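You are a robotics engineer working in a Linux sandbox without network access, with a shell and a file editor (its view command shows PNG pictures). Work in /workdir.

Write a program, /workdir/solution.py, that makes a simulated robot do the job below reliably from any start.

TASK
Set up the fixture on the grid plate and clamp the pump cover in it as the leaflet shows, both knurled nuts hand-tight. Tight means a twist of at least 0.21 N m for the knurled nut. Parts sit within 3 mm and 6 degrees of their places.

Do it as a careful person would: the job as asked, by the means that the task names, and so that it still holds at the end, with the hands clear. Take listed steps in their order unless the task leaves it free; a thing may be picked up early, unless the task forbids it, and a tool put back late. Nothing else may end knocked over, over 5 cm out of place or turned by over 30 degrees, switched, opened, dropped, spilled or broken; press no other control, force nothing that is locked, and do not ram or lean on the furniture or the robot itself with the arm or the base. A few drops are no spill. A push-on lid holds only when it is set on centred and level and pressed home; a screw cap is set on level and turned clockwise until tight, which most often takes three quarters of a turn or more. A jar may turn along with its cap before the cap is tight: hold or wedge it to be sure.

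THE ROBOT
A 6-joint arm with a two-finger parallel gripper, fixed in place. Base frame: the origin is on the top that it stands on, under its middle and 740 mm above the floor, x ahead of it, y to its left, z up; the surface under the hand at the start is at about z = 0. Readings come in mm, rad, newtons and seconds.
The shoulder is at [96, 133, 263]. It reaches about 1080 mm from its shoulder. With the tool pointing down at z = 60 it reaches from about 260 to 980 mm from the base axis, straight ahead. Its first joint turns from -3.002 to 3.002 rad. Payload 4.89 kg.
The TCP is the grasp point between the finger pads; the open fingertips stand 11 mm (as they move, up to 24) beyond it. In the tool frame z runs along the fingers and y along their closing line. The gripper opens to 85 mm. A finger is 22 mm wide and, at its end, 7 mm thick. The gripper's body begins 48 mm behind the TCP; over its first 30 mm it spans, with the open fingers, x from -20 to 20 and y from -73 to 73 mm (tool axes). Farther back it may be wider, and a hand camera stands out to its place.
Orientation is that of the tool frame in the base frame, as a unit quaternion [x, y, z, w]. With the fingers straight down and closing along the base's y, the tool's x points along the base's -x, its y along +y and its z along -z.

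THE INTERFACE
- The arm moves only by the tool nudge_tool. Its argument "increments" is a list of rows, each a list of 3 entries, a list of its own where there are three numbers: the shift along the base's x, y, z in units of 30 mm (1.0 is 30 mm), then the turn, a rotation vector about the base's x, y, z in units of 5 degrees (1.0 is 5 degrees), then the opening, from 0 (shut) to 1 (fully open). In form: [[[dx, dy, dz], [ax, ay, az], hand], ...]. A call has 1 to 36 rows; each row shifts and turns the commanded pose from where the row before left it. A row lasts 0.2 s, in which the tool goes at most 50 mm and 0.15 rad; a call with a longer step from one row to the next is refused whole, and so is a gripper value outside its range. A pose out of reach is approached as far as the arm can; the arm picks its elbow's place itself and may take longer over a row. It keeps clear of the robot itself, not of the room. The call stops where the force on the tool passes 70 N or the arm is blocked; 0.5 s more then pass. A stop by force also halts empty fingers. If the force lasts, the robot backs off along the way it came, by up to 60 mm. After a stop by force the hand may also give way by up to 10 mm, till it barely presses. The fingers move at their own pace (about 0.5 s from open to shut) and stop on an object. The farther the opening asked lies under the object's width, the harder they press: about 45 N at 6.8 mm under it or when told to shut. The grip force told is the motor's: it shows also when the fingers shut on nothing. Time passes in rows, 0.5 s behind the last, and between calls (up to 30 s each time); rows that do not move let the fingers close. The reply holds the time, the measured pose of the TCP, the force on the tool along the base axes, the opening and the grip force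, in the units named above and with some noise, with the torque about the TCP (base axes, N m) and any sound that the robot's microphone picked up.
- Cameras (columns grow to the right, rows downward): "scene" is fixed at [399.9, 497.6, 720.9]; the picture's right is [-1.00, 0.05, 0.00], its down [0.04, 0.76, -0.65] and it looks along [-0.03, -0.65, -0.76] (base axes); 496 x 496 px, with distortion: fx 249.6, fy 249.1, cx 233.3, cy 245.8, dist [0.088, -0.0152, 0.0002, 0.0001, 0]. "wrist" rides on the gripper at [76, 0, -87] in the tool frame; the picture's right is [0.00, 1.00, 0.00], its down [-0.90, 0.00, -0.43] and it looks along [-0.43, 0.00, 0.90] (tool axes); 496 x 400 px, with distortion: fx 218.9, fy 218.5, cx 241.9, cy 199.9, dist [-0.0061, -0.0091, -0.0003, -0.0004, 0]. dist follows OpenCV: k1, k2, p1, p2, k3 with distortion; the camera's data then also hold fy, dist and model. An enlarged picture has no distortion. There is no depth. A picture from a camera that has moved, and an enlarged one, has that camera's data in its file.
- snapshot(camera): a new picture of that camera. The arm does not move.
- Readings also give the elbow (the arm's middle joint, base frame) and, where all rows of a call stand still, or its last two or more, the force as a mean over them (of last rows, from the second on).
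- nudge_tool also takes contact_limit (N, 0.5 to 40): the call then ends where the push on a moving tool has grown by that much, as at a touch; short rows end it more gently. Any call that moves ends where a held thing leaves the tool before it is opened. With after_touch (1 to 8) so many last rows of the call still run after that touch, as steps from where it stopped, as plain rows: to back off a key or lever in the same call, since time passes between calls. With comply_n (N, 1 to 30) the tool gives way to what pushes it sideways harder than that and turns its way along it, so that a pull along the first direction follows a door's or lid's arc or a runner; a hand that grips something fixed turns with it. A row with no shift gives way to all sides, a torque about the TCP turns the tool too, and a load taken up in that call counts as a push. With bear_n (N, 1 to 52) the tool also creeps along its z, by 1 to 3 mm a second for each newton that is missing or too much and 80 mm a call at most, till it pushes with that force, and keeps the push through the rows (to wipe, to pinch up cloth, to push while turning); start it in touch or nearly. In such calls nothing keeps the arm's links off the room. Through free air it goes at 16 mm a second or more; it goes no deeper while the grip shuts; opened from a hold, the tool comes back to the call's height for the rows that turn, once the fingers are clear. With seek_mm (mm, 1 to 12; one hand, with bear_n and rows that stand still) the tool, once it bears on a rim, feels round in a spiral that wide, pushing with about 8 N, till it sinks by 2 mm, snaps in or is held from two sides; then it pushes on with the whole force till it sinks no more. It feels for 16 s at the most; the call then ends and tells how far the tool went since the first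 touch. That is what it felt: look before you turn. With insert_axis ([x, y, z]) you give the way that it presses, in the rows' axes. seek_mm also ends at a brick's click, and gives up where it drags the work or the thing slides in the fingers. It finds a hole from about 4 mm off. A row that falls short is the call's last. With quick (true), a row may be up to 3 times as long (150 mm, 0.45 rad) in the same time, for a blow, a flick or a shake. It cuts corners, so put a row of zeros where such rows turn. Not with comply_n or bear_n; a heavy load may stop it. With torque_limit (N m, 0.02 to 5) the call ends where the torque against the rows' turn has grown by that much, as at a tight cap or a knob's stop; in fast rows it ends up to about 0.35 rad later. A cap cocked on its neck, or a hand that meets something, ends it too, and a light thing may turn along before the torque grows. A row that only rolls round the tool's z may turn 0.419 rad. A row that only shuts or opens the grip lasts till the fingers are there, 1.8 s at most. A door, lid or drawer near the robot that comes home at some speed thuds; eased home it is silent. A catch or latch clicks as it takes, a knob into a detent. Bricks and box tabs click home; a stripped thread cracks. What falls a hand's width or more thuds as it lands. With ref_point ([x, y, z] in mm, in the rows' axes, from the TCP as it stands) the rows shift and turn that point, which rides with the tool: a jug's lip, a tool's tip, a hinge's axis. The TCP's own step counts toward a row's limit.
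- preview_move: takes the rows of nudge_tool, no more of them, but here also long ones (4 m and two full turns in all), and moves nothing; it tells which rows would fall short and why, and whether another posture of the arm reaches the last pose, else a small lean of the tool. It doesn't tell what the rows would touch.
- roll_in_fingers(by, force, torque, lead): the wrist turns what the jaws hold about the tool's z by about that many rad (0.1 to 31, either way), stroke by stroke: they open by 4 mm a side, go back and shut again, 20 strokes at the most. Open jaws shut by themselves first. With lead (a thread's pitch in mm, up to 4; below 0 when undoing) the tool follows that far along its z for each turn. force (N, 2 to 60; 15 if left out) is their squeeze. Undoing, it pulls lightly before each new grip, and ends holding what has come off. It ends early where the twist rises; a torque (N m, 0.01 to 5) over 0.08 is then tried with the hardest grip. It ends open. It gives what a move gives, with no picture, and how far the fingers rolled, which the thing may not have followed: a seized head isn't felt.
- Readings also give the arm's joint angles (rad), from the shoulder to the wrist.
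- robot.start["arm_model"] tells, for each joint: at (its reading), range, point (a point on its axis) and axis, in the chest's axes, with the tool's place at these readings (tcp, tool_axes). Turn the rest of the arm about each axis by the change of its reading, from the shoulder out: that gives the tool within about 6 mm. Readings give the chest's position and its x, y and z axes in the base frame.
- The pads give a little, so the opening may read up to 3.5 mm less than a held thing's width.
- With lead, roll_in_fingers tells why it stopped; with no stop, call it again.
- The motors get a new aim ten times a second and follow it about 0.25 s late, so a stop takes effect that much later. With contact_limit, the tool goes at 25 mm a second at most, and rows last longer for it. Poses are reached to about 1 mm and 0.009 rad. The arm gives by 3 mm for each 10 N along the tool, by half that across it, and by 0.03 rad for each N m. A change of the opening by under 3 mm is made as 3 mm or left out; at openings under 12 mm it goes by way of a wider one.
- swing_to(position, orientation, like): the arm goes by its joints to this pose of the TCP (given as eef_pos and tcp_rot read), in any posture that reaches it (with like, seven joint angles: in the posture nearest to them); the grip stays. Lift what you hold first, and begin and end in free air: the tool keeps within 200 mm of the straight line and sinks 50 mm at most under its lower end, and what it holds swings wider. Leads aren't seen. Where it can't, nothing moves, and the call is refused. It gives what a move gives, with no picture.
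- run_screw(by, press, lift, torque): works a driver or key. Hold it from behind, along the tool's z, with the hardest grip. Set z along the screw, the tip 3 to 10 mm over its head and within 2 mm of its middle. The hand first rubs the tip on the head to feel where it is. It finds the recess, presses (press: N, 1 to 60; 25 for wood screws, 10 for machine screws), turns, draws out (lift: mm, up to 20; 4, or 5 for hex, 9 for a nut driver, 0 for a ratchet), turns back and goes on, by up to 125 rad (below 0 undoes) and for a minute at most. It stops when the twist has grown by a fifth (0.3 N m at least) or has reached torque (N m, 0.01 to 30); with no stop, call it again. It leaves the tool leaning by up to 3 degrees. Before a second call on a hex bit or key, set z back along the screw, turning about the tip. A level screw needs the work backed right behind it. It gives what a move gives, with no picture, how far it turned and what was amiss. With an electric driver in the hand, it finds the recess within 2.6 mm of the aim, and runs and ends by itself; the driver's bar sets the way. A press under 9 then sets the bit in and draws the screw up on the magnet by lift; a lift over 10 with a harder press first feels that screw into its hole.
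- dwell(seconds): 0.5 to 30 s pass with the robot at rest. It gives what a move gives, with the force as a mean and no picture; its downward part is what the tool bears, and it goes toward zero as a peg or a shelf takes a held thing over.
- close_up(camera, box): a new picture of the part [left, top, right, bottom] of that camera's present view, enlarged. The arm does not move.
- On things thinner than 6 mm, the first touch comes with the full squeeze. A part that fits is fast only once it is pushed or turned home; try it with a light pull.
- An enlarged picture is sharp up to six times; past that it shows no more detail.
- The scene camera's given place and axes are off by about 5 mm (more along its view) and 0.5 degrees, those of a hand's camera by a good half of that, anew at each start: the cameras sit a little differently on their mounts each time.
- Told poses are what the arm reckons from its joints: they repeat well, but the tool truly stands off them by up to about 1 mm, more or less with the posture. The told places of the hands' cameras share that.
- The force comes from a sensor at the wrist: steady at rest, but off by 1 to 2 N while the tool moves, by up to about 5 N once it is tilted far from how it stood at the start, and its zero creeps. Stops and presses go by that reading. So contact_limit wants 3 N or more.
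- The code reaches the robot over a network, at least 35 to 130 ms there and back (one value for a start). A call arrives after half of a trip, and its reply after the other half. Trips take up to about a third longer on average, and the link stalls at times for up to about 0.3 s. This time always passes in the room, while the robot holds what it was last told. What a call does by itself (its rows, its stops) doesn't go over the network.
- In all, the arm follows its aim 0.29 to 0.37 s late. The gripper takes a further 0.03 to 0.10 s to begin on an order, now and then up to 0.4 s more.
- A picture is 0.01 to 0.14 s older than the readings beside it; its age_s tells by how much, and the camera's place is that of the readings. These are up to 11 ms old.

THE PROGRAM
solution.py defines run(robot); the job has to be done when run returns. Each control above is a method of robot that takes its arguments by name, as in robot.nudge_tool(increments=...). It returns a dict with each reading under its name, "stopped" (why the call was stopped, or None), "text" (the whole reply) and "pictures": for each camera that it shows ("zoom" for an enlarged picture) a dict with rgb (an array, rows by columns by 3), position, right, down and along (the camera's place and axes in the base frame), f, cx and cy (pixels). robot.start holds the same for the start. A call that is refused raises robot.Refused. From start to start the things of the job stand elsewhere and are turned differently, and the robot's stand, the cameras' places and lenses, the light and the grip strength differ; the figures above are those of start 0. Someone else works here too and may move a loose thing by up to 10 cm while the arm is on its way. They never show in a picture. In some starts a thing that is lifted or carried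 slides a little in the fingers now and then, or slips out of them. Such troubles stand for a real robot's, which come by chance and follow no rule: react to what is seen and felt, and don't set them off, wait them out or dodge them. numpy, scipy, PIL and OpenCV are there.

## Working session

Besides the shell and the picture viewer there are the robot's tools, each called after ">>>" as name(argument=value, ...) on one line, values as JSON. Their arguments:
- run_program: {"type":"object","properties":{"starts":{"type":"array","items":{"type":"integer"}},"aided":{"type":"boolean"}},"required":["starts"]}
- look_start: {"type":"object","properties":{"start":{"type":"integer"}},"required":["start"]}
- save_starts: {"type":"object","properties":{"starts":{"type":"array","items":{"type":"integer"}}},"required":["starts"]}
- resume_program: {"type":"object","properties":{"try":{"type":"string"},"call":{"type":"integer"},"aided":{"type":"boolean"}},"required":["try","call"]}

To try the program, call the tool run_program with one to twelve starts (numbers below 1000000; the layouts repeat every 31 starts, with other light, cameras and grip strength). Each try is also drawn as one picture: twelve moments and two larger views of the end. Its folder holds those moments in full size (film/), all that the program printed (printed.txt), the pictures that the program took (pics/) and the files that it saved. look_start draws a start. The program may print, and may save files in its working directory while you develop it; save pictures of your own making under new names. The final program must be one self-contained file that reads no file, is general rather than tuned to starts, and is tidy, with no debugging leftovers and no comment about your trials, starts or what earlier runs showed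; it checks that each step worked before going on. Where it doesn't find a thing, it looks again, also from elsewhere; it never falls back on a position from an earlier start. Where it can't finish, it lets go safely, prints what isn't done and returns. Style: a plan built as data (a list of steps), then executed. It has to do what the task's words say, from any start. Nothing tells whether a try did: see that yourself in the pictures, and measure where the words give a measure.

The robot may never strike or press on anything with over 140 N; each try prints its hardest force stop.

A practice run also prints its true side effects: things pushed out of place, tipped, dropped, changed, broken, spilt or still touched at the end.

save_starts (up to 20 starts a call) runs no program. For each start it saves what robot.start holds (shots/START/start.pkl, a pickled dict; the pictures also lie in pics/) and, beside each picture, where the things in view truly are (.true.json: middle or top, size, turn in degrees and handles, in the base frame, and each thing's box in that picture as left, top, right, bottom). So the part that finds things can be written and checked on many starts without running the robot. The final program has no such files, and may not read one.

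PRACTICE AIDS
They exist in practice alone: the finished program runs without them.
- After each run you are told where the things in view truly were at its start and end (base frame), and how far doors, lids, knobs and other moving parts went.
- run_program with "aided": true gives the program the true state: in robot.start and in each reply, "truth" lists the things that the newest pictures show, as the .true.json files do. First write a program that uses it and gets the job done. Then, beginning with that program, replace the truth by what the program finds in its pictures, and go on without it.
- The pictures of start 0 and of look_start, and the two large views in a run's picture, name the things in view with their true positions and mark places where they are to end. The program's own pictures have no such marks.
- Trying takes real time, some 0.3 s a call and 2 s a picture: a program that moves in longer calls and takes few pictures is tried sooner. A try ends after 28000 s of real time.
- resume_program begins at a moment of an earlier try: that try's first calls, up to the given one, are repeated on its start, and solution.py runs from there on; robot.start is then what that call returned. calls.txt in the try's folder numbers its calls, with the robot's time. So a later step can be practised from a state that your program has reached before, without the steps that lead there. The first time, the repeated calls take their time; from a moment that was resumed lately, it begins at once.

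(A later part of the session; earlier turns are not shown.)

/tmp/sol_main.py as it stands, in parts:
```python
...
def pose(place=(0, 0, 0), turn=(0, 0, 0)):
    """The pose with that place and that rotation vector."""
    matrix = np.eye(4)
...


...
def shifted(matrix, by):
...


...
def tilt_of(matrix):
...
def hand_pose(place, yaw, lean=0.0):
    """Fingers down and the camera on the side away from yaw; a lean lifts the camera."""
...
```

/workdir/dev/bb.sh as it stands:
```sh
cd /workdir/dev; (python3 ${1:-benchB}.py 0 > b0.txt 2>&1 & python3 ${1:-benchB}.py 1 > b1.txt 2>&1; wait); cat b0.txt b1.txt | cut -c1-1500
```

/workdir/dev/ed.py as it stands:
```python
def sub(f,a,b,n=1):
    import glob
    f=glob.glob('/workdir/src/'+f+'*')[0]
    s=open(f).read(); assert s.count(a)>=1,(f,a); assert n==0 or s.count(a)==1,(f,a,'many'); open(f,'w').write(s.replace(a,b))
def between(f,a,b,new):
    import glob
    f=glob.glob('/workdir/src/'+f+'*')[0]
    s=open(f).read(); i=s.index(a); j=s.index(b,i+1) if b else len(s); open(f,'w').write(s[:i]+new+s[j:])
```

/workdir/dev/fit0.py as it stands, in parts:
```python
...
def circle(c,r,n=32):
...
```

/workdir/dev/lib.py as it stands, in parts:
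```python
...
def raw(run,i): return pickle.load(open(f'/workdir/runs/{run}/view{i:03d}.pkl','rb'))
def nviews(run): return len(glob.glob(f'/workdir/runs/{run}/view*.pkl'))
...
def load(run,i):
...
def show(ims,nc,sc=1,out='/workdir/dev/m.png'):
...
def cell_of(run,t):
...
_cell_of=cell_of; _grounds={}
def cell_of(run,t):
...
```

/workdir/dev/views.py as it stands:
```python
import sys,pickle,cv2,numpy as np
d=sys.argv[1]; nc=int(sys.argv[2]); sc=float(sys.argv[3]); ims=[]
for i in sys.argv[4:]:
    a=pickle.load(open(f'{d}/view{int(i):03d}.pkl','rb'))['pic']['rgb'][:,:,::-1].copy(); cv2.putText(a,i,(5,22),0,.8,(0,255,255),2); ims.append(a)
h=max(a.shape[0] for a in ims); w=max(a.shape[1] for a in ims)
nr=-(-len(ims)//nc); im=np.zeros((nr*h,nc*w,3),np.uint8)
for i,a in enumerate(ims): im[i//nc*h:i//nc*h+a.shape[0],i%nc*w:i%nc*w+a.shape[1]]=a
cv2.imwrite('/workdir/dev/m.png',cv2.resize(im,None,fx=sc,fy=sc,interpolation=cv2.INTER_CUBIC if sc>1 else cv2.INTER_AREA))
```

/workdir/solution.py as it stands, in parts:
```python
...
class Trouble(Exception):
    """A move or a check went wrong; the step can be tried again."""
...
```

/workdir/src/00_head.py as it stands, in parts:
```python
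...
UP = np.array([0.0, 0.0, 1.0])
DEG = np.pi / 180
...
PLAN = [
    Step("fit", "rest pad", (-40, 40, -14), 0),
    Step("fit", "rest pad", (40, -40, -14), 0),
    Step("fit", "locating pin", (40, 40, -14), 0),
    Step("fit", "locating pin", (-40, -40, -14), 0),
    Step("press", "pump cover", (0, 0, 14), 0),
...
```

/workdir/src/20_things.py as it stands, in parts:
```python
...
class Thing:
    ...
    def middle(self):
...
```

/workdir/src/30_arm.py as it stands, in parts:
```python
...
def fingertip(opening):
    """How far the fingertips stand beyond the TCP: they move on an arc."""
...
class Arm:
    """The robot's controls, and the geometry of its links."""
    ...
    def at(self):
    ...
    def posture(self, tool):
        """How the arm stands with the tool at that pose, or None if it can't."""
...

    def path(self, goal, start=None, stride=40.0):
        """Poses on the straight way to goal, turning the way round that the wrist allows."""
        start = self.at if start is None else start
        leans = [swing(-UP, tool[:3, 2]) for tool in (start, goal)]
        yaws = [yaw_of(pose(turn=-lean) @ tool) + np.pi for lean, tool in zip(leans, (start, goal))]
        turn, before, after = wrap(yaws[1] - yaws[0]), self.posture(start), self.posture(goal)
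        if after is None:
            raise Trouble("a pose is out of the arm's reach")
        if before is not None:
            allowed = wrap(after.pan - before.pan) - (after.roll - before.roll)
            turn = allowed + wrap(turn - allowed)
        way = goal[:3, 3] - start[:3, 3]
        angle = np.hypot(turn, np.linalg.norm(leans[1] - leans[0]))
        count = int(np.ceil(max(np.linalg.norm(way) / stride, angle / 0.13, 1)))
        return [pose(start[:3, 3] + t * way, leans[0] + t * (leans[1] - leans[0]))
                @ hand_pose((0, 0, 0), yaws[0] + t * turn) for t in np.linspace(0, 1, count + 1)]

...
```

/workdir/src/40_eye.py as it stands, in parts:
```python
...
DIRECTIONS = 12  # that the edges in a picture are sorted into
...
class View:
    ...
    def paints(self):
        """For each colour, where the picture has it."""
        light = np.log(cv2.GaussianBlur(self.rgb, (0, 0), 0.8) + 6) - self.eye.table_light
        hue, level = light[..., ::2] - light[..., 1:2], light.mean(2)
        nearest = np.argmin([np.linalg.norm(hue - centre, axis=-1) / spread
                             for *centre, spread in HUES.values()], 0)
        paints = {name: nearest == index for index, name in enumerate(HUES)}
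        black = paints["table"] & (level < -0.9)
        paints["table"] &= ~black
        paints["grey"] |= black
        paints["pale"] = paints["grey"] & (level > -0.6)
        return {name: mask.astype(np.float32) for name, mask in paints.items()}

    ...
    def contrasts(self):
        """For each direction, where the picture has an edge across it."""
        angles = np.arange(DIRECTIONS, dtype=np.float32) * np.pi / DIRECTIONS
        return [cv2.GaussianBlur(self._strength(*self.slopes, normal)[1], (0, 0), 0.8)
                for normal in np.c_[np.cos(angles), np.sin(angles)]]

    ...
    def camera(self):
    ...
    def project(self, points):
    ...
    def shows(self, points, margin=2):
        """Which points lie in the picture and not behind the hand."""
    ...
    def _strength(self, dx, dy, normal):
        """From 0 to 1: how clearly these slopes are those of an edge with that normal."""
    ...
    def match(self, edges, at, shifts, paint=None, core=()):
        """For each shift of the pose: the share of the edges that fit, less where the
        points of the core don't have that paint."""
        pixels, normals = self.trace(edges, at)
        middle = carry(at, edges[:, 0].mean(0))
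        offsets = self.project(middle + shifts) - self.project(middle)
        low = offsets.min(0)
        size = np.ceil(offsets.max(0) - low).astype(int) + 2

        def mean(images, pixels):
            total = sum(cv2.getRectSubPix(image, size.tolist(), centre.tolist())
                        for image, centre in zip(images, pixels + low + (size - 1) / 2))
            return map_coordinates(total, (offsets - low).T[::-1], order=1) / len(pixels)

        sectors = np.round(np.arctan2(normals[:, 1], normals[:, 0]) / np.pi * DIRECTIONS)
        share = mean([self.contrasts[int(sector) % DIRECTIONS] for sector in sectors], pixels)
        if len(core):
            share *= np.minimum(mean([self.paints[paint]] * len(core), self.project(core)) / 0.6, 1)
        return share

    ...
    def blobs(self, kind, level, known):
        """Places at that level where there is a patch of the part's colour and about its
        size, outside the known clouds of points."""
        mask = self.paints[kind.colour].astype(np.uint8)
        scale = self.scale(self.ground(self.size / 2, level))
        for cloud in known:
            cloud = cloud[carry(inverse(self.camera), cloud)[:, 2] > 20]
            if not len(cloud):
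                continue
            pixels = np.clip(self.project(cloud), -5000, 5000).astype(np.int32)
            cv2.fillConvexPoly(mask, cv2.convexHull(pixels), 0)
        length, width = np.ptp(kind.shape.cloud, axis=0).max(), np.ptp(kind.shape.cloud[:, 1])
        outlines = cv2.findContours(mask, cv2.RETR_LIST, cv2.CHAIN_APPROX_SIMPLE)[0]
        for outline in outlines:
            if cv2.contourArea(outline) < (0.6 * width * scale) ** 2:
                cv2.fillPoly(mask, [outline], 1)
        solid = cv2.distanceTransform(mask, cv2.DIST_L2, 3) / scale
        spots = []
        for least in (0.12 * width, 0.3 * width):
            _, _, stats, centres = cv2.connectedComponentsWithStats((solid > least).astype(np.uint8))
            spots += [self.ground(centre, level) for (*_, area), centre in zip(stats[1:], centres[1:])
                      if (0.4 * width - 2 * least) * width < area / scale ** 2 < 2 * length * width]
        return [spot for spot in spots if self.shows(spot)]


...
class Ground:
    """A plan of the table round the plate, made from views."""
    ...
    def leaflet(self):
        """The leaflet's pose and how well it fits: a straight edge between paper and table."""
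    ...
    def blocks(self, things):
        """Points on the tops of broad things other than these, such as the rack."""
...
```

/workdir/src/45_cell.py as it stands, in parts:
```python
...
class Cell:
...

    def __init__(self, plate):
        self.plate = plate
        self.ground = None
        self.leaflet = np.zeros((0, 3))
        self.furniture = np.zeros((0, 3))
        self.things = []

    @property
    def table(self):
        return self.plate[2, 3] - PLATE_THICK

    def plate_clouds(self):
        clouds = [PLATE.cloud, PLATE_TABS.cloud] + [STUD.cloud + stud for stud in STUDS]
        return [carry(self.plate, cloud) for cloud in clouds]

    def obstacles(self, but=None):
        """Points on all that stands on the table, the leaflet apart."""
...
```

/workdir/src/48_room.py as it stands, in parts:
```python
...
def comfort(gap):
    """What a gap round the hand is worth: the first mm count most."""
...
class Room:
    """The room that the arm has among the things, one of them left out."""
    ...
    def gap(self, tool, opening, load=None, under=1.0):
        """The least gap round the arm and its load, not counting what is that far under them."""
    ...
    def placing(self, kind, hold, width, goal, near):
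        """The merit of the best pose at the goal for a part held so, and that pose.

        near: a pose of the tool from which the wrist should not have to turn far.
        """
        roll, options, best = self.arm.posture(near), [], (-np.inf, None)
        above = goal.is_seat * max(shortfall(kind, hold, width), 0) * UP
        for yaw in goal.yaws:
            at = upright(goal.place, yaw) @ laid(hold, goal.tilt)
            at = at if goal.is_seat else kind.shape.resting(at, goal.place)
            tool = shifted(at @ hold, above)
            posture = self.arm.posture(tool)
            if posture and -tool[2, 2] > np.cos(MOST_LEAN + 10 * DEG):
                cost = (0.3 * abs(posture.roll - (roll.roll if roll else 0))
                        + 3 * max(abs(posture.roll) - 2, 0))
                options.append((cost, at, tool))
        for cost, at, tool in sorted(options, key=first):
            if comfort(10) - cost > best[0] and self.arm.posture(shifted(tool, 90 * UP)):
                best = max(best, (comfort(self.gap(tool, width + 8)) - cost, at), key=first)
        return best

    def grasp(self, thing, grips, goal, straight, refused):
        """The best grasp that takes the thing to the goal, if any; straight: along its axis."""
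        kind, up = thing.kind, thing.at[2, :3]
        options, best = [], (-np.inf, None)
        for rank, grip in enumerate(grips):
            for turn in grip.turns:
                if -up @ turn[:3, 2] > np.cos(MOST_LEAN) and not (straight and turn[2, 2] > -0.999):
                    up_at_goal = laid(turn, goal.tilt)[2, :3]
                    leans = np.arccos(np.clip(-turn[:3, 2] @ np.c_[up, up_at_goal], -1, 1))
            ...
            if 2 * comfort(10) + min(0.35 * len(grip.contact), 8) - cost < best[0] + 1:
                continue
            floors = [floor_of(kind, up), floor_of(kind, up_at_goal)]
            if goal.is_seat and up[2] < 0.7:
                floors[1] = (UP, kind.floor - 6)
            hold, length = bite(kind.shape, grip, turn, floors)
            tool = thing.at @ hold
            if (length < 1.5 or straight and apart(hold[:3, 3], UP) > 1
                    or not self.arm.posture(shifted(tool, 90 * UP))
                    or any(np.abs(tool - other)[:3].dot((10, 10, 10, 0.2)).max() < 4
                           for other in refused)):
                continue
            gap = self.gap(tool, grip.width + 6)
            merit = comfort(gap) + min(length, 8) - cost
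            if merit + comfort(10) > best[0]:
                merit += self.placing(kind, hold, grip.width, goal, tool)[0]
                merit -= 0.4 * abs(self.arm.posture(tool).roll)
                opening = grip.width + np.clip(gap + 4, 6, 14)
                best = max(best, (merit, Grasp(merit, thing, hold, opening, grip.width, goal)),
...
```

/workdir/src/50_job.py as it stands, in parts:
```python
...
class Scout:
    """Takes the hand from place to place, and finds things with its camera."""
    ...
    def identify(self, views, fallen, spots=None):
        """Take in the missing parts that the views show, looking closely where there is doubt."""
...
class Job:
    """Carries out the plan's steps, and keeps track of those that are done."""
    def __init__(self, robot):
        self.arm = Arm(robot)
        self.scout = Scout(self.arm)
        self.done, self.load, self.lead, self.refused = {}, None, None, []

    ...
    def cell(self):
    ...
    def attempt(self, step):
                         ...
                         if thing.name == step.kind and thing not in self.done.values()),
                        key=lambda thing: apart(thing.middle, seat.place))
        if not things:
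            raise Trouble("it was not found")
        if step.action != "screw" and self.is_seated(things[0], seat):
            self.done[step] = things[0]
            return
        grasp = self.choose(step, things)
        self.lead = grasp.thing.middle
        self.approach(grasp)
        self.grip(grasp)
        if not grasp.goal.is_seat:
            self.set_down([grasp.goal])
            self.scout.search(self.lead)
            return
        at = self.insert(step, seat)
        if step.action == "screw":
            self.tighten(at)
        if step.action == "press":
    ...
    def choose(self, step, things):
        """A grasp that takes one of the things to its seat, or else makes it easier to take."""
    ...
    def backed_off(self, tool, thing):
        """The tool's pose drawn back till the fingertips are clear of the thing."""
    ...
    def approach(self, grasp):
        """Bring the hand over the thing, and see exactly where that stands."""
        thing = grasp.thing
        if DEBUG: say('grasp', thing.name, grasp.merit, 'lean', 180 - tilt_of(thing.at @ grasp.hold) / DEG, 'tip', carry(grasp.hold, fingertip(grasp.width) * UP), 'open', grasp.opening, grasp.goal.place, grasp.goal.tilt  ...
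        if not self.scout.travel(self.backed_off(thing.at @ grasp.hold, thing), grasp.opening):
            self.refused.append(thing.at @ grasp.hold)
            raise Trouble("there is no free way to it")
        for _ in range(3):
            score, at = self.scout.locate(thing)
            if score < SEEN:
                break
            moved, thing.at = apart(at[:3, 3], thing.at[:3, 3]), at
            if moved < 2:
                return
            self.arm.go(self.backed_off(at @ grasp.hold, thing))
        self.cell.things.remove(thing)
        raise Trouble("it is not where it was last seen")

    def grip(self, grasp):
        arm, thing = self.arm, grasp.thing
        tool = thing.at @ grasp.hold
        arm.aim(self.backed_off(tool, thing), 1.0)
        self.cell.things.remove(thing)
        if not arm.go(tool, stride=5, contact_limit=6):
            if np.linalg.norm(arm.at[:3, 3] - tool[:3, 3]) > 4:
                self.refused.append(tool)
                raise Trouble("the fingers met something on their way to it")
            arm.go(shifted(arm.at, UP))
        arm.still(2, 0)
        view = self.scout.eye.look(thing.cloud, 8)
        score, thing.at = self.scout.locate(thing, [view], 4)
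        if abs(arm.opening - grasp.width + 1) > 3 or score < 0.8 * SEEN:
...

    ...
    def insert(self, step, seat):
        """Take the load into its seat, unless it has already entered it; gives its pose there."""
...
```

>>> run_program(starts=[31,33,35,37,39,41], aided=true)

```text
start 31: the program ran to its end; ended at 605 s after 339 calls; force stops 0; side effects: none; picture: runs/032_start31/film.png
truly, at the start (base frame, mm): rest pad middle [605.0, -327.0, 14.0], turned 53.0 degrees; rest pad middle [527.0, -219.0, 14.0], turned 16.0 degrees; locating pin middle [468.0, -199.0, 20.0], turned 53.0 degrees; locating pin middle [781.0, 5.0, 20.0], turned 83.0 degrees; heel post middle [635.0, -241.0, 26.0], turned -96.0 degrees; heel post middle [648.0, 26.0, 26.0], turned 81.0 degrees; datum ball middle [693.0, 152.0, 25.0], turned 22.0 degrees; pump cover middle [323.0, 68.0, 17.0], turned -100.0 degrees; clamp strap middle [609.0, 223.0, 6.0], turned -21.0 degrees; thick washer middle [753.0, -74.0, 17.0], turned 135.0 degrees; clamp strap middle [441.0, 151.0, 6.0], turned 111.0 degrees; thick washer middle [718.0, -39.0, 17.0], turned 135.0 degrees; knurled nut middle [758.0, -134.0, 9.0], turned 139.0 degrees; knurled nut middle [500.0, -143.0, 9.0], turned 46.0 degrees; leaflet middle [374.0, -304.0, 133.0], turned 140.0 degrees
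truly, at the end (base frame, mm): rest pad middle [566.0, -14.0, 22.0], turned 55.0 degrees; rest pad middle [566.0, -127.0, 22.0], turned 30.0 degrees; locating pin middle [509.0, -71.0, 28.0], turned 84.0 degrees; locating pin middle [622.0, -70.0, 28.0], turned 32.0 degrees; heel post middle [650.0, -156.0, 34.0], turned -61.0 degrees; heel post middle [481.0, 14.0, 34.0], turned 116.0 degrees; datum ball middle [693.0, 152.0, 25.0], turned 22.0 degrees; pump cover middle [565.0, -71.0, 53.0], turned 136.0 degrees; clamp strap middle [627.0, -131.0, 56.0], turned -45.0 degrees; thick washer middle [508.0, -14.0, 65.0], turned 127.0 degrees; clamp strap middle [505.0, -10.0, 56.0], turned 135.0 degrees; knurled nut middle [758.0, -134.0, 9.0], turned 139.0 degrees; knurled nut middle [622.0, -127.0, 77.0], turned 48.0 degrees; leaflet middle [374.0, -304.0, 133.0], turned 140.0 degrees
offset 184 [-0.19 -0.26] [-1.0, 2.3, 4.7]
clamp strap: it is not where it was last seen
The fixture is set up and the cover is clamped.

start 33: the program ran to its end; ended at 556 s after 317 calls; force stops 0; side effects: none; picture: runs/032_start33/film.png
truly, at the start (base frame, mm): rest pad middle [782.0, -282.0, 14.0], turned 7.0 degrees; rest pad middle [688.0, -433.0, 14.0], turned 131.0 degrees; locating pin middle [1001.0, -308.0, 20.0], turned 135.0 degrees; locating pin middle [883.0, -453.0, 20.0], turned -163.0 degrees; heel post middle [557.0, -353.0, 26.0], turned 123.0 degrees; heel post middle [671.0, -543.0, 26.0], turned 145.0 degrees; datum ball middle [678.0, -488.0, 25.0], turned 110.0 degrees; pump cover middle [252.0, -67.0, 17.0], turned 130.0 degrees; clamp strap middle [741.0, -52.0, 6.0], turned -87.0 degrees; thick washer middle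 [788.0, -180.0, 17.0], turned 135.0 degrees; clamp strap middle [568.0, 47.0, 6.0], turned 42.0 degrees; thick washer middle [753.0, -145.0, 17.0], turned 135.0 degrees; knurled nut middle [413.0, -131.0, 9.0], turned -147.0 degrees; knurled nut middle [519.0, -274.0, 9.0], turned 79.0 degrees
truly, at the end (base frame, mm): rest pad middle [601.0, -233.0, 22.0], turned 5.0 degrees; rest pad middle [601.0, -121.0, 22.0], turned 151.0 degrees; locating pin middle [658.0, -177.0, 28.0], turned 110.0 degrees; locating pin middle [544.0, -177.0, 28.0], turned -161.0 degrees; heel post middle [686.0, -261.0, 34.0], turned -175.0 degrees; heel post middle [516.0, -92.0, 34.0], turned -143.0 degrees; datum ball middle [678.0, -488.0, 25.0], turned 110.0 degrees; pump cover middle [601.0, -177.0, 53.0], turned 135.0 degrees; clamp strap middle [662.0, -237.0, 56.0], turned -45.0 degrees; thick washer middle [544.0, -120.0, 65.0], turned 118.0 degrees; clamp strap middle [540.0, -116.0, 56.0], turned 135.0 degrees; thick washer middle [657.0, -233.0, 65.0], turned 132.0 degrees; knurled nut middle [413.0, -131.0, 9.0], turned -147.0 degrees; knurled nut middle [658.0, -233.0, 77.0], turned 97.0 degrees; leaflet middle [389.0, -412.0, 133.0], turned 136.0 degrees
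offset 185 [ 0.76 -0.38] [-1.6, 1.2, -2.8]
The fixture is set up and the cover is clamped.

start 35: the program ran to its end; ended at 570 s after 320 calls; force stops 0; side effects: none; picture: runs/032_start35/film.png
truly, at the start (base frame, mm): rest pad middle [577.0, -218.0, 14.0], turned 76.0 degrees; rest pad middle [849.0, -173.0, 14.0], turned -56.0 degrees; locating pin middle [631.0, -320.0, 20.0], turned 73.0 degrees; locating pin middle [958.0, -142.0, 20.0], turned -101.0 degrees; heel post middle [957.0, -332.0, 26.0], turned -111.0 degrees; heel post middle [565.0, -442.0, 26.0], turned -78.0 degrees; datum ball middle [875.0, -135.0, 25.0], turned -59.0 degrees; pump cover middle [303.0, 105.0, 17.0], turned -124.0 degrees; clamp strap middle [538.0, 149.0, 6.0], turned -21.0 degrees; thick washer middle [790.0, -110.0, 17.0], turned 129.0 degrees; clamp strap middle [670.0, -13.0, 6.0], turned 159.0 degrees; thick washer middle [753.0, -74.0, 17.0], turned 135.0 degrees; knurled nut middle [724.0, 61.0, 9.0], turned -157.0 degrees; knurled nut middle [499.0, -183.0, 9.0], turned 81.0 degrees; leaflet middle [334.0, -245.0, 133.0], turned 134.0 degrees
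truly, at the end (base frame, mm): rest pad middle [601.0, -163.0, 22.0], turned 85.0 degrees; rest pad middle [601.0, -50.0, 22.0], turned -62.0 degrees; locating pin middle [544.0, -106.0, 28.0], turned 76.0 degrees; locating pin middle [657.0, -106.0, 28.0], turned -101.0 degrees; heel post middle [516.0, -21.0, 34.0], turned -109.0 degrees; heel post middle [686.0, -191.0, 34.0], turned -87.0 degrees; datum ball middle [875.0, -135.0, 25.0], turned -59.0 degrees; pump cover middle [601.0, -106.0, 53.0], turned 135.0 degrees; clamp strap middle [541.0, -46.0, 56.0], turned 135.0 degrees; thick washer middle [544.0, -49.0, 65.0], turned 129.0 degrees; clamp strap middle [661.0, -167.0, 56.0], turned -45.0 degrees; thick washer middle [657.0, -162.0, 65.0], turned 120.0 degrees; knurled nut middle [658.0, -163.0, 77.0], turned 169.0 degrees; knurled nut middle [499.0, -183.0, 9.0], turned 81.0 degrees; leaflet middle [334.0, -245.0, 133.0], turned 134.0 degrees
offset 148 [-0.08 -0.39] [0.6, -0.5, -1.3]
The fixture is set up and the cover is clamped.

start 37: the program ran to its end; ended at 634 s after 347 calls; force stops 0; side effects: none; picture: runs/032_start37/film.png
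truly, at the start (base frame, mm): rest pad middle [606.0, 63.0, 14.0], turned -82.0 degrees; rest pad middle [712.0, -360.0, 14.0], turned -60.0 degrees; locating pin middle [596.0, -292.0, 20.0], turned 125.0 degrees; locating pin middle [678.0, -295.0, 20.0], turned -34.0 degrees; heel post middle [645.0, -14.0, 26.0], turned 62.0 degrees; heel post middle [866.0, -124.0, 26.0], turned -155.0 degrees; datum ball middle [757.0, 64.0, 25.0], turned 49.0 degrees; pump cover middle [341.0, 49.0, 17.0], turned 51.0 degrees; clamp strap middle [590.0, 141.0, 6.0], turned -149.0 degrees; thick washer middle [788.0, -110.0, 17.0], turned 135.0 degrees; clamp strap middle [415.0, -80.0, 6.0], turned 81.0 degrees; thick washer middle [753.0, -74.0, 17.0], turned 135.0 degrees; knurled nut middle [873.0, -48.0, 9.0], turned -115.0 degrees; knurled nut middle [667.0, 114.0, 9.0], turned 15.0 degrees
truly, at the end (base frame, mm): rest pad middle [601.0, -50.0, 22.0], turned -90.0 degrees; rest pad middle [601.0, -163.0, 22.0], turned -58.0 degrees; locating pin middle [544.0, -106.0, 28.0], turned 169.0 degrees; locating pin middle [657.0, -106.0, 28.0], turned -26.0 degrees; heel post middle [686.0, -191.0, 34.0], turned 8.0 degrees; heel post middle [516.0, -21.0, 34.0], turned -116.0 degrees; datum ball middle [757.0, 64.0, 25.0], turned 49.0 degrees; pump cover middle [600.0, -106.0, 53.0], turned -45.0 degrees; clamp strap middle [540.0, -44.0, 56.0], turned 135.0 degrees; thick washer middle [544.0, -49.0, 65.0], turned 131.0 degrees; clamp strap middle [662.0, -166.0, 56.0], turned -45.0 degrees; thick washer middle [657.0, -163.0, 65.0], turned 128.0 degrees; knurled nut middle [658.0, -163.0, 77.0], turned -114.0 degrees; knurled nut middle [667.0, 114.0, 9.0], turned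 15.0 degrees; leaflet middle [381.0, -292.0, 133.0], turned 131.0 degrees
offset 345 [-0.54 -0.12] [2.6, -1.7, -3.1]
clamp strap: it is not where it was last seen
The fixture is set up and the cover is clamped.

start 39: the program ran to its end; ended at 171 s after 145 calls; force stops 0; side effects: none; picture: runs/032_start39/film.png
truly, at the start (base frame, mm): rest pad middle [872.0, -445.0, 14.0], turned -10.0 degrees; rest pad middle [693.0, -346.0, 14.0], turned -110.0 degrees; locating pin middle [736.0, -44.0, 20.0], turned -112.0 degrees; locating pin middle [940.0, -179.0, 20.0], turned -82.0 degrees; heel post middle [753.0, -508.0, 26.0], turned -53.0 degrees; heel post middle [649.0, -349.0, 26.0], turned 71.0 degrees; datum ball middle [597.0, -339.0, 25.0], turned 27.0 degrees; pump cover middle [354.0, 15.0, 17.0], turned 79.0 degrees; clamp strap middle [725.0, 172.0, 6.0], turned -98.0 degrees; clamp strap middle [804.0, 47.0, 6.0], turned -155.0 degrees; knurled nut middle [501.0, 114.0, 9.0], turned 14.0 degrees; knurled nut middle [549.0, -213.0, 9.0], turned -10.0 degrees
truly, at the end (base frame, mm): rest pad middle [636.0, -198.0, 22.0], turned -2.0 degrees; rest pad middle [693.0, -346.0, 14.0], turned -110.0 degrees; locating pin middle [736.0, -44.0, 20.0], turned -112.0 degrees; locating pin middle [940.0, -179.0, 20.0], turned -82.0 degrees; heel post middle [753.0, -508.0, 26.0], turned -53.0 degrees; heel post middle [649.0, -349.0, 26.0], turned 71.0 degrees; datum ball middle [597.0, -339.0, 25.0], turned 27.0 degrees; pump cover middle [354.0, 15.0, 17.0], turned 79.0 degrees; clamp strap middle [725.0, 172.0, 6.0], turned -98.0 degrees; thick washer middle [824.0, -145.0, 17.0], turned 135.0 degrees; clamp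 strap middle [804.0, 47.0, 6.0], turned -155.0 degrees; thick washer middle [788.0, -110.0, 17.0], turned 135.0 degrees; knurled nut middle [501.0, 114.0, 9.0], turned 14.0 degrees; knurled nut middle [549.0, -213.0, 9.0], turned -10.0 degrees; leaflet middle [469.0, -400.0, 133.0], turned 137.0 degrees
rest pad: a pose is out of the arm's reach
rest pad: a pose is out of the arm's reach
rest pad: a pose is out of the arm's reach
rest pad: a pose is out of the arm's reach
rest pad: a pose is out of the arm's reach
rest pad: a pose is out of the arm's reach
rest pad: a pose is out of the arm's reach
rest pad: a pose is out of the arm's reach
Stopped: the rest pad gives too much trouble
Not done: fit the rest pad at (40, -40)
Not done: fit the locating pin at (40, 40)
Not done: fit the locating pin at (-40, -40)
Not done: press the pump cover at (0, 0)
Not done: fit the heel post at (-120, 0)
Not done: fit the heel post at (120, 0)
Not done: fit the clamp strap at (-86, 0)
Not done: fit the clamp strap at (86, 0)
Not done: fit the thick washer at (-80, 0)
Not done: fit the thick washer at (80, 0)
Not done: screw the knurled nut at (-80, 0)

start 41: the program ran to its end; ended at 607 s after 333 calls; force stops 0; side effects: none; picture: runs/032_start41/film.png
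truly, at the start (base frame, mm): rest pad middle [863.0, -83.0, 14.0], turned 93.0 degrees; locating pin middle [562.0, -324.0, 20.0], turned -5.0 degrees; locating pin middle [765.0, -274.0, 20.0], turned 173.0 degrees; heel post middle [816.0, -96.0, 26.0], turned -22.0 degrees; heel post middle [670.0, -420.0, 26.0], turned -163.0 degrees; datum ball middle [810.0, -257.0, 25.0], turned -99.0 degrees; pump cover middle [393.0, -70.0, 17.0], turned -29.0 degrees; clamp strap middle [606.0, 173.0, 6.0], turned -153.0 degrees; thick washer middle [788.0, -180.0, 17.0], turned 135.0 degrees; clamp strap middle [786.0, -13.0, 6.0], turned -156.0 degrees; thick washer middle [753.0, -145.0, 17.0], turned 135.0 degrees; knurled nut middle [511.0, -277.0, 9.0], turned -164.0 degrees; knurled nut middle [342.0, 58.0, 9.0], turned -65.0 degrees; leaflet middle [388.0, -397.0, 133.0], turned 129.0 degrees
truly, at the end (base frame, mm): rest pad middle [601.0, -233.0, 22.0], turned 71.0 degrees; rest pad middle [601.0, -120.0, 22.0], turned 113.0 degrees; locating pin middle [545.0, -177.0, 28.0], turned -1.0 degrees; locating pin middle [658.0, -177.0, 28.0], turned 169.0 degrees; heel post middle [516.0, -92.0, 34.0], turned -1.0 degrees; heel post middle [686.0, -262.0, 34.0], turned 162.0 degrees; datum ball middle [810.0, -257.0, 25.0], turned -99.0 degrees; pump cover middle [602.0, -177.0, 53.0], turned -45.0 degrees; clamp strap middle [540.0, -116.0, 56.0], turned 135.0 degrees; thick washer middle [544.0, -120.0, 65.0], turned 135.0 degrees; clamp strap middle [661.0, -237.0, 56.0], turned -45.0 degrees; thick washer middle [657.0, -233.0, 65.0], turned 121.0 degrees; knurled nut middle [658.0, -233.0, 77.0], turned -158.0 degrees; knurled nut middle [342.0, 58.0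, 9.0], turned -65.0 degrees; leaflet middle [388.0, -397.0, 133.0], turned 129.0 degrees
offset 149 [ 0.5  -0.49] [-1.0, 3.0, -2.8]
The fixture is set up and the cover is clamped.
```

```bash
cd /workdir; grep -n -m1 -B14 -A8 "TROUBLE" runs/032_start39/log.txt | cut -c1-170; for s in 31 33 35 37 39 41; do grep " mem " runs/032_start$s/log.txt | tail -1; done
```

```text
75-      >  131.0 [636.8, -199.4, 95.4] [0.7, -0.5, -0.3] 19.9  
76-      >  131.9 [636.3, -198.8, 85.8] [0.1, 0.5, 0.5] 19.9  
77-in hand 31 0.87 was 0.84 [0.0, 0.0, 0.0] [0.0, -0.0, 0.0]
78-    truth [635.0, -198.0, 58.0] -2.0 1 err [1.1, -0.6, -0.03] tilt 0.19
79-      > {'contact_limit': 8} 133.5 [636.8, -198.7, 66.4] [0.2, 0.7, 1.0] 19.9  
80-      > {'contact_limit': 8} 136.7 [637.3, -198.8, 49.8] [-0.6, 0.3, 1.1] 19.9 stopped in row 11: the force on the tool changed by as much as was asked 
81-depth [0.67, -0.17, 0.11] end 0
82-      >  137.8 [637.3, -198.8, 49.7] [-0.8, 0.3, 0.7] 28.3  ['mean force: [-0.71, 0.4, 0.85]']
83-      >  139.2 [635.2, -197.6, 72.7] [-0.2, 0.5, 0.2] 28.3  
84-locate rest pad 32 0.88 [0.65, -0.22, 0.08]
85-    truth [636.0, -198.0, 22.0] -2.0 0 err [1.04, -0.73, -0.06] tilt 0.02
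86-===== rest pad (40, -40, -14) 139.2
87-      mem 463 cpu 32.18
88-grasp rest pad -3.91 lean 40.0 tip [-0.0, -0.0, 18.94] open 30.0 [616.42, 86.06, -0.14] 90.0
89:TROUBLE a pose is out of the arm's reach
90-      >  141.9 [635.1, -197.5, 72.5] [-0.7, 0.8, 0.0] 36.3  ['mean force: [-0.54, 0.78, 0.01]']
91-      >  143.7 [633.4, -196.6, 123.2] [-0.5, 0.9, 0.3] 36.3  
92-      mem 463 cpu 33.76
93-      >  145.1 [666.3, -206.3, 191.5] [-0.2, -0.2, 0.2] 85.3  
94-locate rest pad 33 0.92 [-0.69, 0.17, -0.02]
95-    truth [636.0, -198.0, 22.0] -2.0 0 err [0.34, -0.56, -0.08] tilt 0.03
96-===== rest pad (40, -40, -14) 145.1
97-      mem 463 cpu 33.86
      mem 457 cpu 45.02
      mem 460 cpu 43.4
      mem 467 cpu 40.31
      mem 507 cpu 43.94
      mem 463 cpu 45.59
      mem 514 cpu 35.71
```

```bash
cd /workdir/dev && cat > t.py <<'E'
from lib import *
run='032_start39'; c=cell_of(run,139)
S=pickle.load(open(sorted(glob.glob(f'/workdir/runs/{run}/stateA*'))[1],'rb')); arm=Arm.__new__(Arm); vars(arm).update(S['arm'])
th=[t for t in c.things if t.name=='rest pad' and t.at[2,3]<3][0]; print(th.middle)
room=Room(arm,c,th)
for yaw in range(0,360,30):
    tool=hand_pose(np.r_[th.middle[:2],c.table+17+fingertip(20)],yaw*DEG); print(yaw,round(room.gap(tool,26),1),end='; ')
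ims=[]
for i in range(2,24):
    v=load(run,i)
    if v.shows(th.middle,60) and v.camera[2,3]>400 and len(ims)<2:
        im=v.rgb.copy()
        for u in v.project(c.furniture): cv2.circle(im,tuple(u.astype(int).tolist()),0,(255,0,255),-1)
        for u in v.project(c.leaflet): cv2.circle(im,tuple(np.clip(u,-999,999).astype(int).tolist()),1,(255,255,0),-1)
        ims.append(im)
show(ims,2,1.3)
E
python3 t.py
```

```text
Traceback (most recent call last):
  File "/workdir/dev/t.py", line 4, in <module>
    th=[t for t in c.things if t.name=='rest pad' and t.at[2,3]<3][0]; print(th.middle)
       ~~~~~~~~~~~~~~~~~~~~~~~~~~~~~~~~~~~~~~~~~~~~~~~~~~~~~~~~~~~^^^
IndexError: list index out of range
```

View /workdir/dev/m.png

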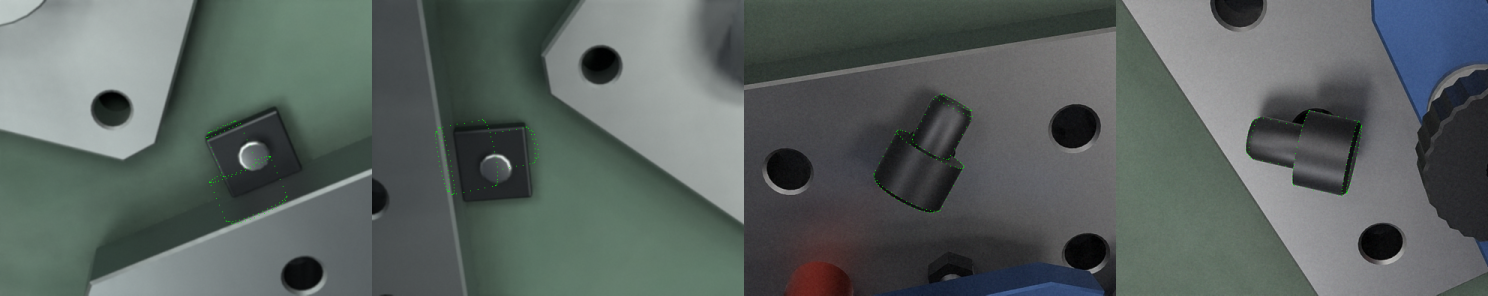

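```bash
cd /workdir/dev && grep -v '^      ' ../runs/032_start39/log.txt | grep -B40 -m1 "=====" | grep -v "True$" | grep "pad\|inspect\|truth" | cut -c1-170; cat > t.py <<'E'
from lib import *
run='032_start39'; c=cell_of(run,139)
for t in c.things:
    if t.name=='rest pad': print(t.middle,tilt_of(t.at)/DEG)
E
python3 t.py
```

```text
  inspect 21 [('pad', 0.43, 173), ('her', 0.48, 90), ('pad', 0.66, 18), ('her', 0.94, 0)]
    truth [788.0, -110.0, 17.0] 135.0 0 err [0.74, 0.13, -0.14] tilt 0.0
sighting rest pad 0.96 [871.24, -445.25, 13.86] 0.0 False
  inspect 23 [('pad', 0.47, 72), ('her', 0.5, 90), ('pad', 0.67, 22), ('her', 0.94, 0)]
    truth [824.0, -145.0, 17.0] 135.0 0 err [-0.0, -0.4, -0.14] tilt 0.0
  inspect 25 [('pad', 0.32, 99), ('pad', 0.49, 164), ('pad', 0.55, 19), ('all', 0.82, 0)]
    truth [597.0, -339.0, 25.0] 27.0 0 err [0.54, -0.3, -0.15] tilt 0.0
  inspect 27 [('pad', 0.38, 102), ('pad', 0.4, 72), ('pad', 0.44, 7), ('pad', 0.86, 180)]
    truth [693.0, -346.0, 14.0] -110.0 180 err [0.48, 0.21, -0.14] tilt 180.0
===== rest pad (-40, 40, -14) 114.9
[ 693.48 -345.79   13.86] 179.99999914622634
[ 637.04 -198.73   21.94] 0.024619641005915172
```

```bash
cd /workdir/dev && cat > t.py <<'E'
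from lib import *
seen={}
for d in sorted(glob.glob('/workdir/runs/0[123]*')):
    run=os.path.basename(d); st=run.split('start')[1]
    if nviews(run)<18 or st in seen: continue
    odd=set()
    for i in range(18):
        r=raw(run,i)
        for t in r['truth'] or []:
            if t['tilt']>10 and t['name']!='leaflet': odd.add((t['name'],t['tilt'],i if i==0 else 1))
    seen[st]=odd; print(st,sorted({o[:2] for o in odd}),end=' | ')
E
python3 t.py; ls ../shots; python3 views.py ../runs/032_start39 2 0.8 27 28
```

```text
1 [] | 2 [('rest pad', 115)] | 3 [] | 4 [] | 5 [] | 6 [] | 7 [('rest pad', 73), ('rest pad', 90)] | 0 [] | 8 [('rest pad', 180)] | 9 [] | 10 [] | 11 [('locating pin', 90)] | 12 [] | 13 [] | 14 [] | 15 [] | 31 [] | 33 [] | 35 [] | 37 [] | 39 [('rest pad', 180)] | 41 [] | 0
1
2
3
4
5
6
7
```

View /workdir/dev/m.png

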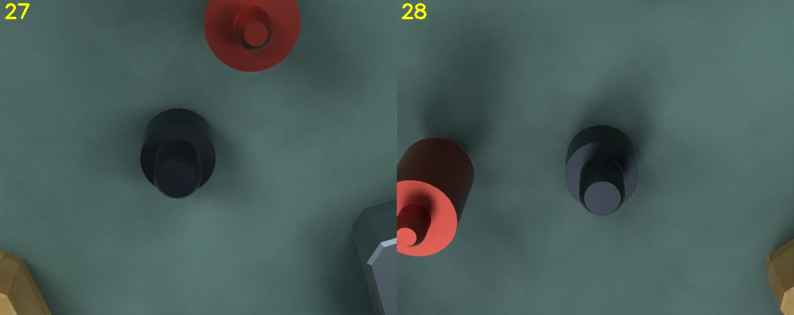

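```bash
cd /workdir/dev && cat >> lib.py <<'E'
def job_of(run,t):
    f=min(glob.glob(f'/workdir/runs/{run}/state*.pkl'),key=lambda f:abs(float(f[-11:-4])-t)); S=pickle.load(open(f,'rb'))
    j=Job.__new__(Job); j.arm=Arm.__new__(Arm); vars(j.arm).update(S['arm']); j.scout=Scout.__new__(Scout); j.scout.arm=j.arm; j.scout.cell=cell_of(run,t)
    j.done={PLAN[i]:j.cell.things[k] for i,k in S['done']}; j.refused=[]; j.load=None
    j.arm.state=dict(eef_pos=[600,-100,200],tcp_rot=[0,1,0,0],opening=85); j.arm.allows=lambda p:True
    return j
E
cat > t.py <<'E'
from lib import *
import time
j=job_of('032_start39',139); th=[t for t in j.cell.things if t.name=='rest pad' and tilt_of(t.at)>3]
for k in range(5):
    t0=time.time(); g=j.choose(PLAN[1],th); tool=th[0].at@g.hold; b=j.backed_off(tool,th[0]); p=j.arm.posture(tool); q=j.arm.posture(b)
    print(round(g.merit,1),'dir',tool[:3,2],'x',tool[:3,0],'roll',round(p.roll,2),q and round(q.roll,2),'lim',round(j.arm.roll_limit,2),'gap',round(Room(j.arm,j.cell,th[0]).gap(tool,26),1),g.goal.tilt,round(time.time()-t0,1))
    j.refused.append(tool)
E
python3 t.py
```

```text
-3.9 dir [-0.39  0.51 -0.77] x [ 0.46 -0.61 -0.64] roll -2.99 None lim 3.0 gap 6.0 1.5707963267948966 1.3
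-4.3 dir [-0.4  -0.51 -0.77] x [ 0.47  0.6  -0.64] roll 1.84 1.87 lim 3.0 gap 5.2 1.5707963267948966 1.3
-5.8 dir [-0.51 -0.39 -0.77] x [ 0.61  0.46 -0.64] roll 2.14 2.16 lim 3.0 gap 4.1 1.5707963267948966 1.3
-7.2 dir [-0.22 -0.53 -0.82] x [ 0.32  0.75 -0.57] roll 1.49 1.51 lim 3.0 gap 6.0 1.5707963267948966 1.3
-7.9 dir [-0.57 -0.07 -0.82] x [ 0.81  0.1  -0.57] roll 2.56 2.57 lim 3.0 gap 6.1 1.5707963267948966 1.3
```

```bash
cd /workdir && python3 - <<'E'
import sys; sys.path.insert(0,'dev')
from ed import *
sub('30','''    def path(self, goal''','''    def has_play(self, tool):
        """Whether the arm can also back off from that pose, rise from it and roll a little."""
        around = [tool @ pose((0, 0, -50), side * 0.08 * UP) for side in (1, -1)]
        return all(self.posture(other) for other in [tool, shifted(tool, 90 * UP), *around])

    def path(self, goal''')
sub('48','''            if comfort(10) - cost > best[0] and self.arm.posture(shifted(tool, 90 * UP)):''','''            if comfort(10) - cost > best[0] and self.arm.has_play(tool):''')
sub('48','''                    or not self.arm.posture(shifted(tool, 90 * UP))
''','''                    or not self.arm.has_play(tool)
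''')
sub('48','def grasp(self, thing, grips, goal, straight, refused):','def grasp(self, thing, grips, goal, straight, tried):')
sub('48','for other in refused)):','for other in tried)):')
sub('50','''        self.lead = grasp.thing.middle
''','''        self.lead = grasp.thing.middle
        self.tried.append(grasp.thing.at @ grasp.hold)
''')
sub('50','''            self.refused.append(thing.at @ grasp.hold)
''','')
sub('50','''                self.refused.append(tool)
''','')
E
sed -i 's/self\.refused/self.tried/g' src/50_job.py dev/resume.py; sed -i 's/j\.refused/j.tried/g' dev/lib.py
cd dev && cat > t.py <<'E'
import resource
m=lambda s:print(s,resource.getrusage(0).ru_maxrss//1024,end='; ')
import numpy,cv2,scipy.optimize,scipy.spatial,scipy.ndimage; m('imports')
from lib import *
import lib; lib.say=lambda *a:None
m('lib')
run='032_start39'; c=_c=lib._cell_of(run,115); things=c.things; c.things=[]
V=[v for v in (load(run,i) for i in range(2,21)) if v.camera[2,3]>420]; m('views %d'%len(V))
g=Ground(V,c.plate); m('ground'); g.leaflet(); m('leaflet')
s=Scout.__new__(Scout); s.cell=c; s.inspected=[]; s.inspect=lambda t:[]; s.identify(V,False); m('identify')
g.blocks(things); m('blocks')
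E
python3 t.py
```

```text
imports 90; lib 104; views 13 227; ground 295; leaflet 295; identify 394; blocks 395; 
```

```bash
cd /workdir && python3 - <<'E'
import sys; sys.path.insert(0,'dev')
from ed import *
sub('40','return {name: mask.astype(np.float32) for name, mask in paints.items()}','return {name: mask.astype(np.uint8) for name, mask in paints.items()}')
between('40','        """For each direction, where the picture has an edge across it."""','    @property\n    def camera','''        """For each direction, from 0 to 255: where the picture has an edge across it."""
        angles = np.arange(DIRECTIONS, dtype=np.float32) * np.pi / DIRECTIONS
        edges = (self._strength(*self.slopes, n)[1] for n in np.c_[np.cos(angles), np.sin(angles)])
        return [cv2.convertScaleAbs(cv2.GaussianBlur(e, (0, 0), 0.8), alpha=255) for e in edges]

''')
sub('40','cv2.getRectSubPix(image, size.tolist(), centre.tolist())','cv2.getRectSubPix(image, size.tolist(), centre.tolist(), None, cv2.CV_32F)')
sub('40','share = mean([self.contrasts[int(sector) % DIRECTIONS] for sector in sectors], pixels)','share = mean([self.contrasts[int(sector) % DIRECTIONS] for sector in sectors], pixels) / 255')
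sub('40','mask = self.paints[kind.colour].astype(np.uint8)','mask = self.paints[kind.colour].copy()')
E
cd dev; python3 t.py; sh bb.sh benchA
```

```text
imports 90; lib 104; views 13 228; ground 260; leaflet 260; identify 267; blocks 267; 11 161  nut z80 t0 MISS 2 2s | 
 23 1.0434782608695652 51
12 139  nut z31 t180 MISS 0 0s | 13 202  pad z22 t0 MISS 0 0s | 
 21 0.9047619047619048 42
```

```bash
cd /workdir && cp runs/029_start11/solution.py solution.py && cat >> solution.py <<'E'


_tighten = Job.tighten
def _t(self, at):
    try: _tighten(self, at)
    finally:
        print('first nut over at', self.arm.state['time'])
        self.done = dict.fromkeys(PLAN); self.review = lambda: True
    raise Trouble('end of experiment')
Job.tighten = _t
Job.recover = (lambda r: lambda self: None if len(self.done) == len(PLAN) else r(self))(Job.recover)
E
```

```text
(no output)
```

>>> run_program(starts=[11], aided=true)

```text
start 11: the program ran to its end; ended at 2134 s after 1551 calls; force stops 0; side effects: none; picture: runs/033_start11/film.png
truly, at the start (base frame, mm): rest pad middle [863.0, -194.0, 14.0], turned -71.0 degrees; rest pad middle [692.0, -283.0, 14.0], turned -46.0 degrees; locating pin middle [579.0, -249.0, 10.0], turned 148.0 degrees; locating pin middle [680.0, -17.0, 20.0], turned -105.0 degrees; heel post middle [974.0, -82.0, 26.0], turned -28.0 degrees; heel post middle [683.0, -394.0, 26.0], turned -67.0 degrees; datum ball middle [770.0, 87.0, 25.0], turned 38.0 degrees; pump cover middle [292.0, -6.0, 17.0], turned 124.0 degrees; clamp strap middle [602.0, 113.0, 6.0], turned 46.0 degrees; thick washer middle [788.0, -110.0, 17.0], turned 135.0 degrees; clamp strap middle [534.0, 156.0, 6.0], turned 19.0 degrees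; thick washer middle [753.0, -74.0, 17.0], turned 135.0 degrees; knurled nut middle [828.0, -138.0, 9.0], turned -149.0 degrees; knurled nut middle [500.0, -186.0, 9.0], turned 156.0 degrees; leaflet middle [435.0, -362.0, 133.0], turned 129.0 degrees
truly, at the end (base frame, mm): rest pad middle [601.0, -49.0, 22.0], turned -83.0 degrees; locating pin middle [545.0, -106.0, 28.0], turned -11.0 degrees; heel post middle [516.0, -21.0, 34.0], turned -24.0 degrees; heel post middle [686.0, -191.0, 34.0], turned -122.0 degrees; datum ball middle [770.0, 87.0, 25.0], turned 38.0 degrees; pump cover middle [601.0, -106.0, 53.0], turned 135.0 degrees; clamp strap middle [618.0, 68.0, 12.0], turned 31.0 degrees; thick washer middle [788.0, -110.0, 17.0], turned 135.0 degrees; clamp strap middle [662.0, -166.0, 56.0], turned -45.0 degrees; thick washer middle [753.0, -74.0, 17.0], turned 135.0 degrees; knurled nut middle [828.0, -138.0, 9.0], turned -149.0 degrees; knurled nut middle [500.0, -186.0, 9.0], turned 156.0 degrees
rest pad: dropped on purpose 6/16
locating pin: dropped on purpose 1/9
locating pin: dropped on purpose 16/25
locating pin: it is not where it was last seen
pump cover: dropped on purpose 9/17
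heel post: dropped on purpose 0/11
clamp strap: dropped on purpose 2/16
clamp strap: it was not found
clamp strap: it was not found
clamp strap: it was not found
clamp strap: it was not found
clamp strap: it was not found
clamp strap: it was not found
clamp strap: it was not found
clamp strap: it was not found
Stopped: the clamp strap gives too much trouble
Not done: fit the clamp strap at (86, 0)
Not done: fit the thick washer at (-80, 0)
Not done: fit the thick washer at (80, 0)
Not done: screw the knurled nut at (-80, 0)
Not done: screw the knurled nut at (80, 0)
Not done: fit the datum ball at (120, -40)
```

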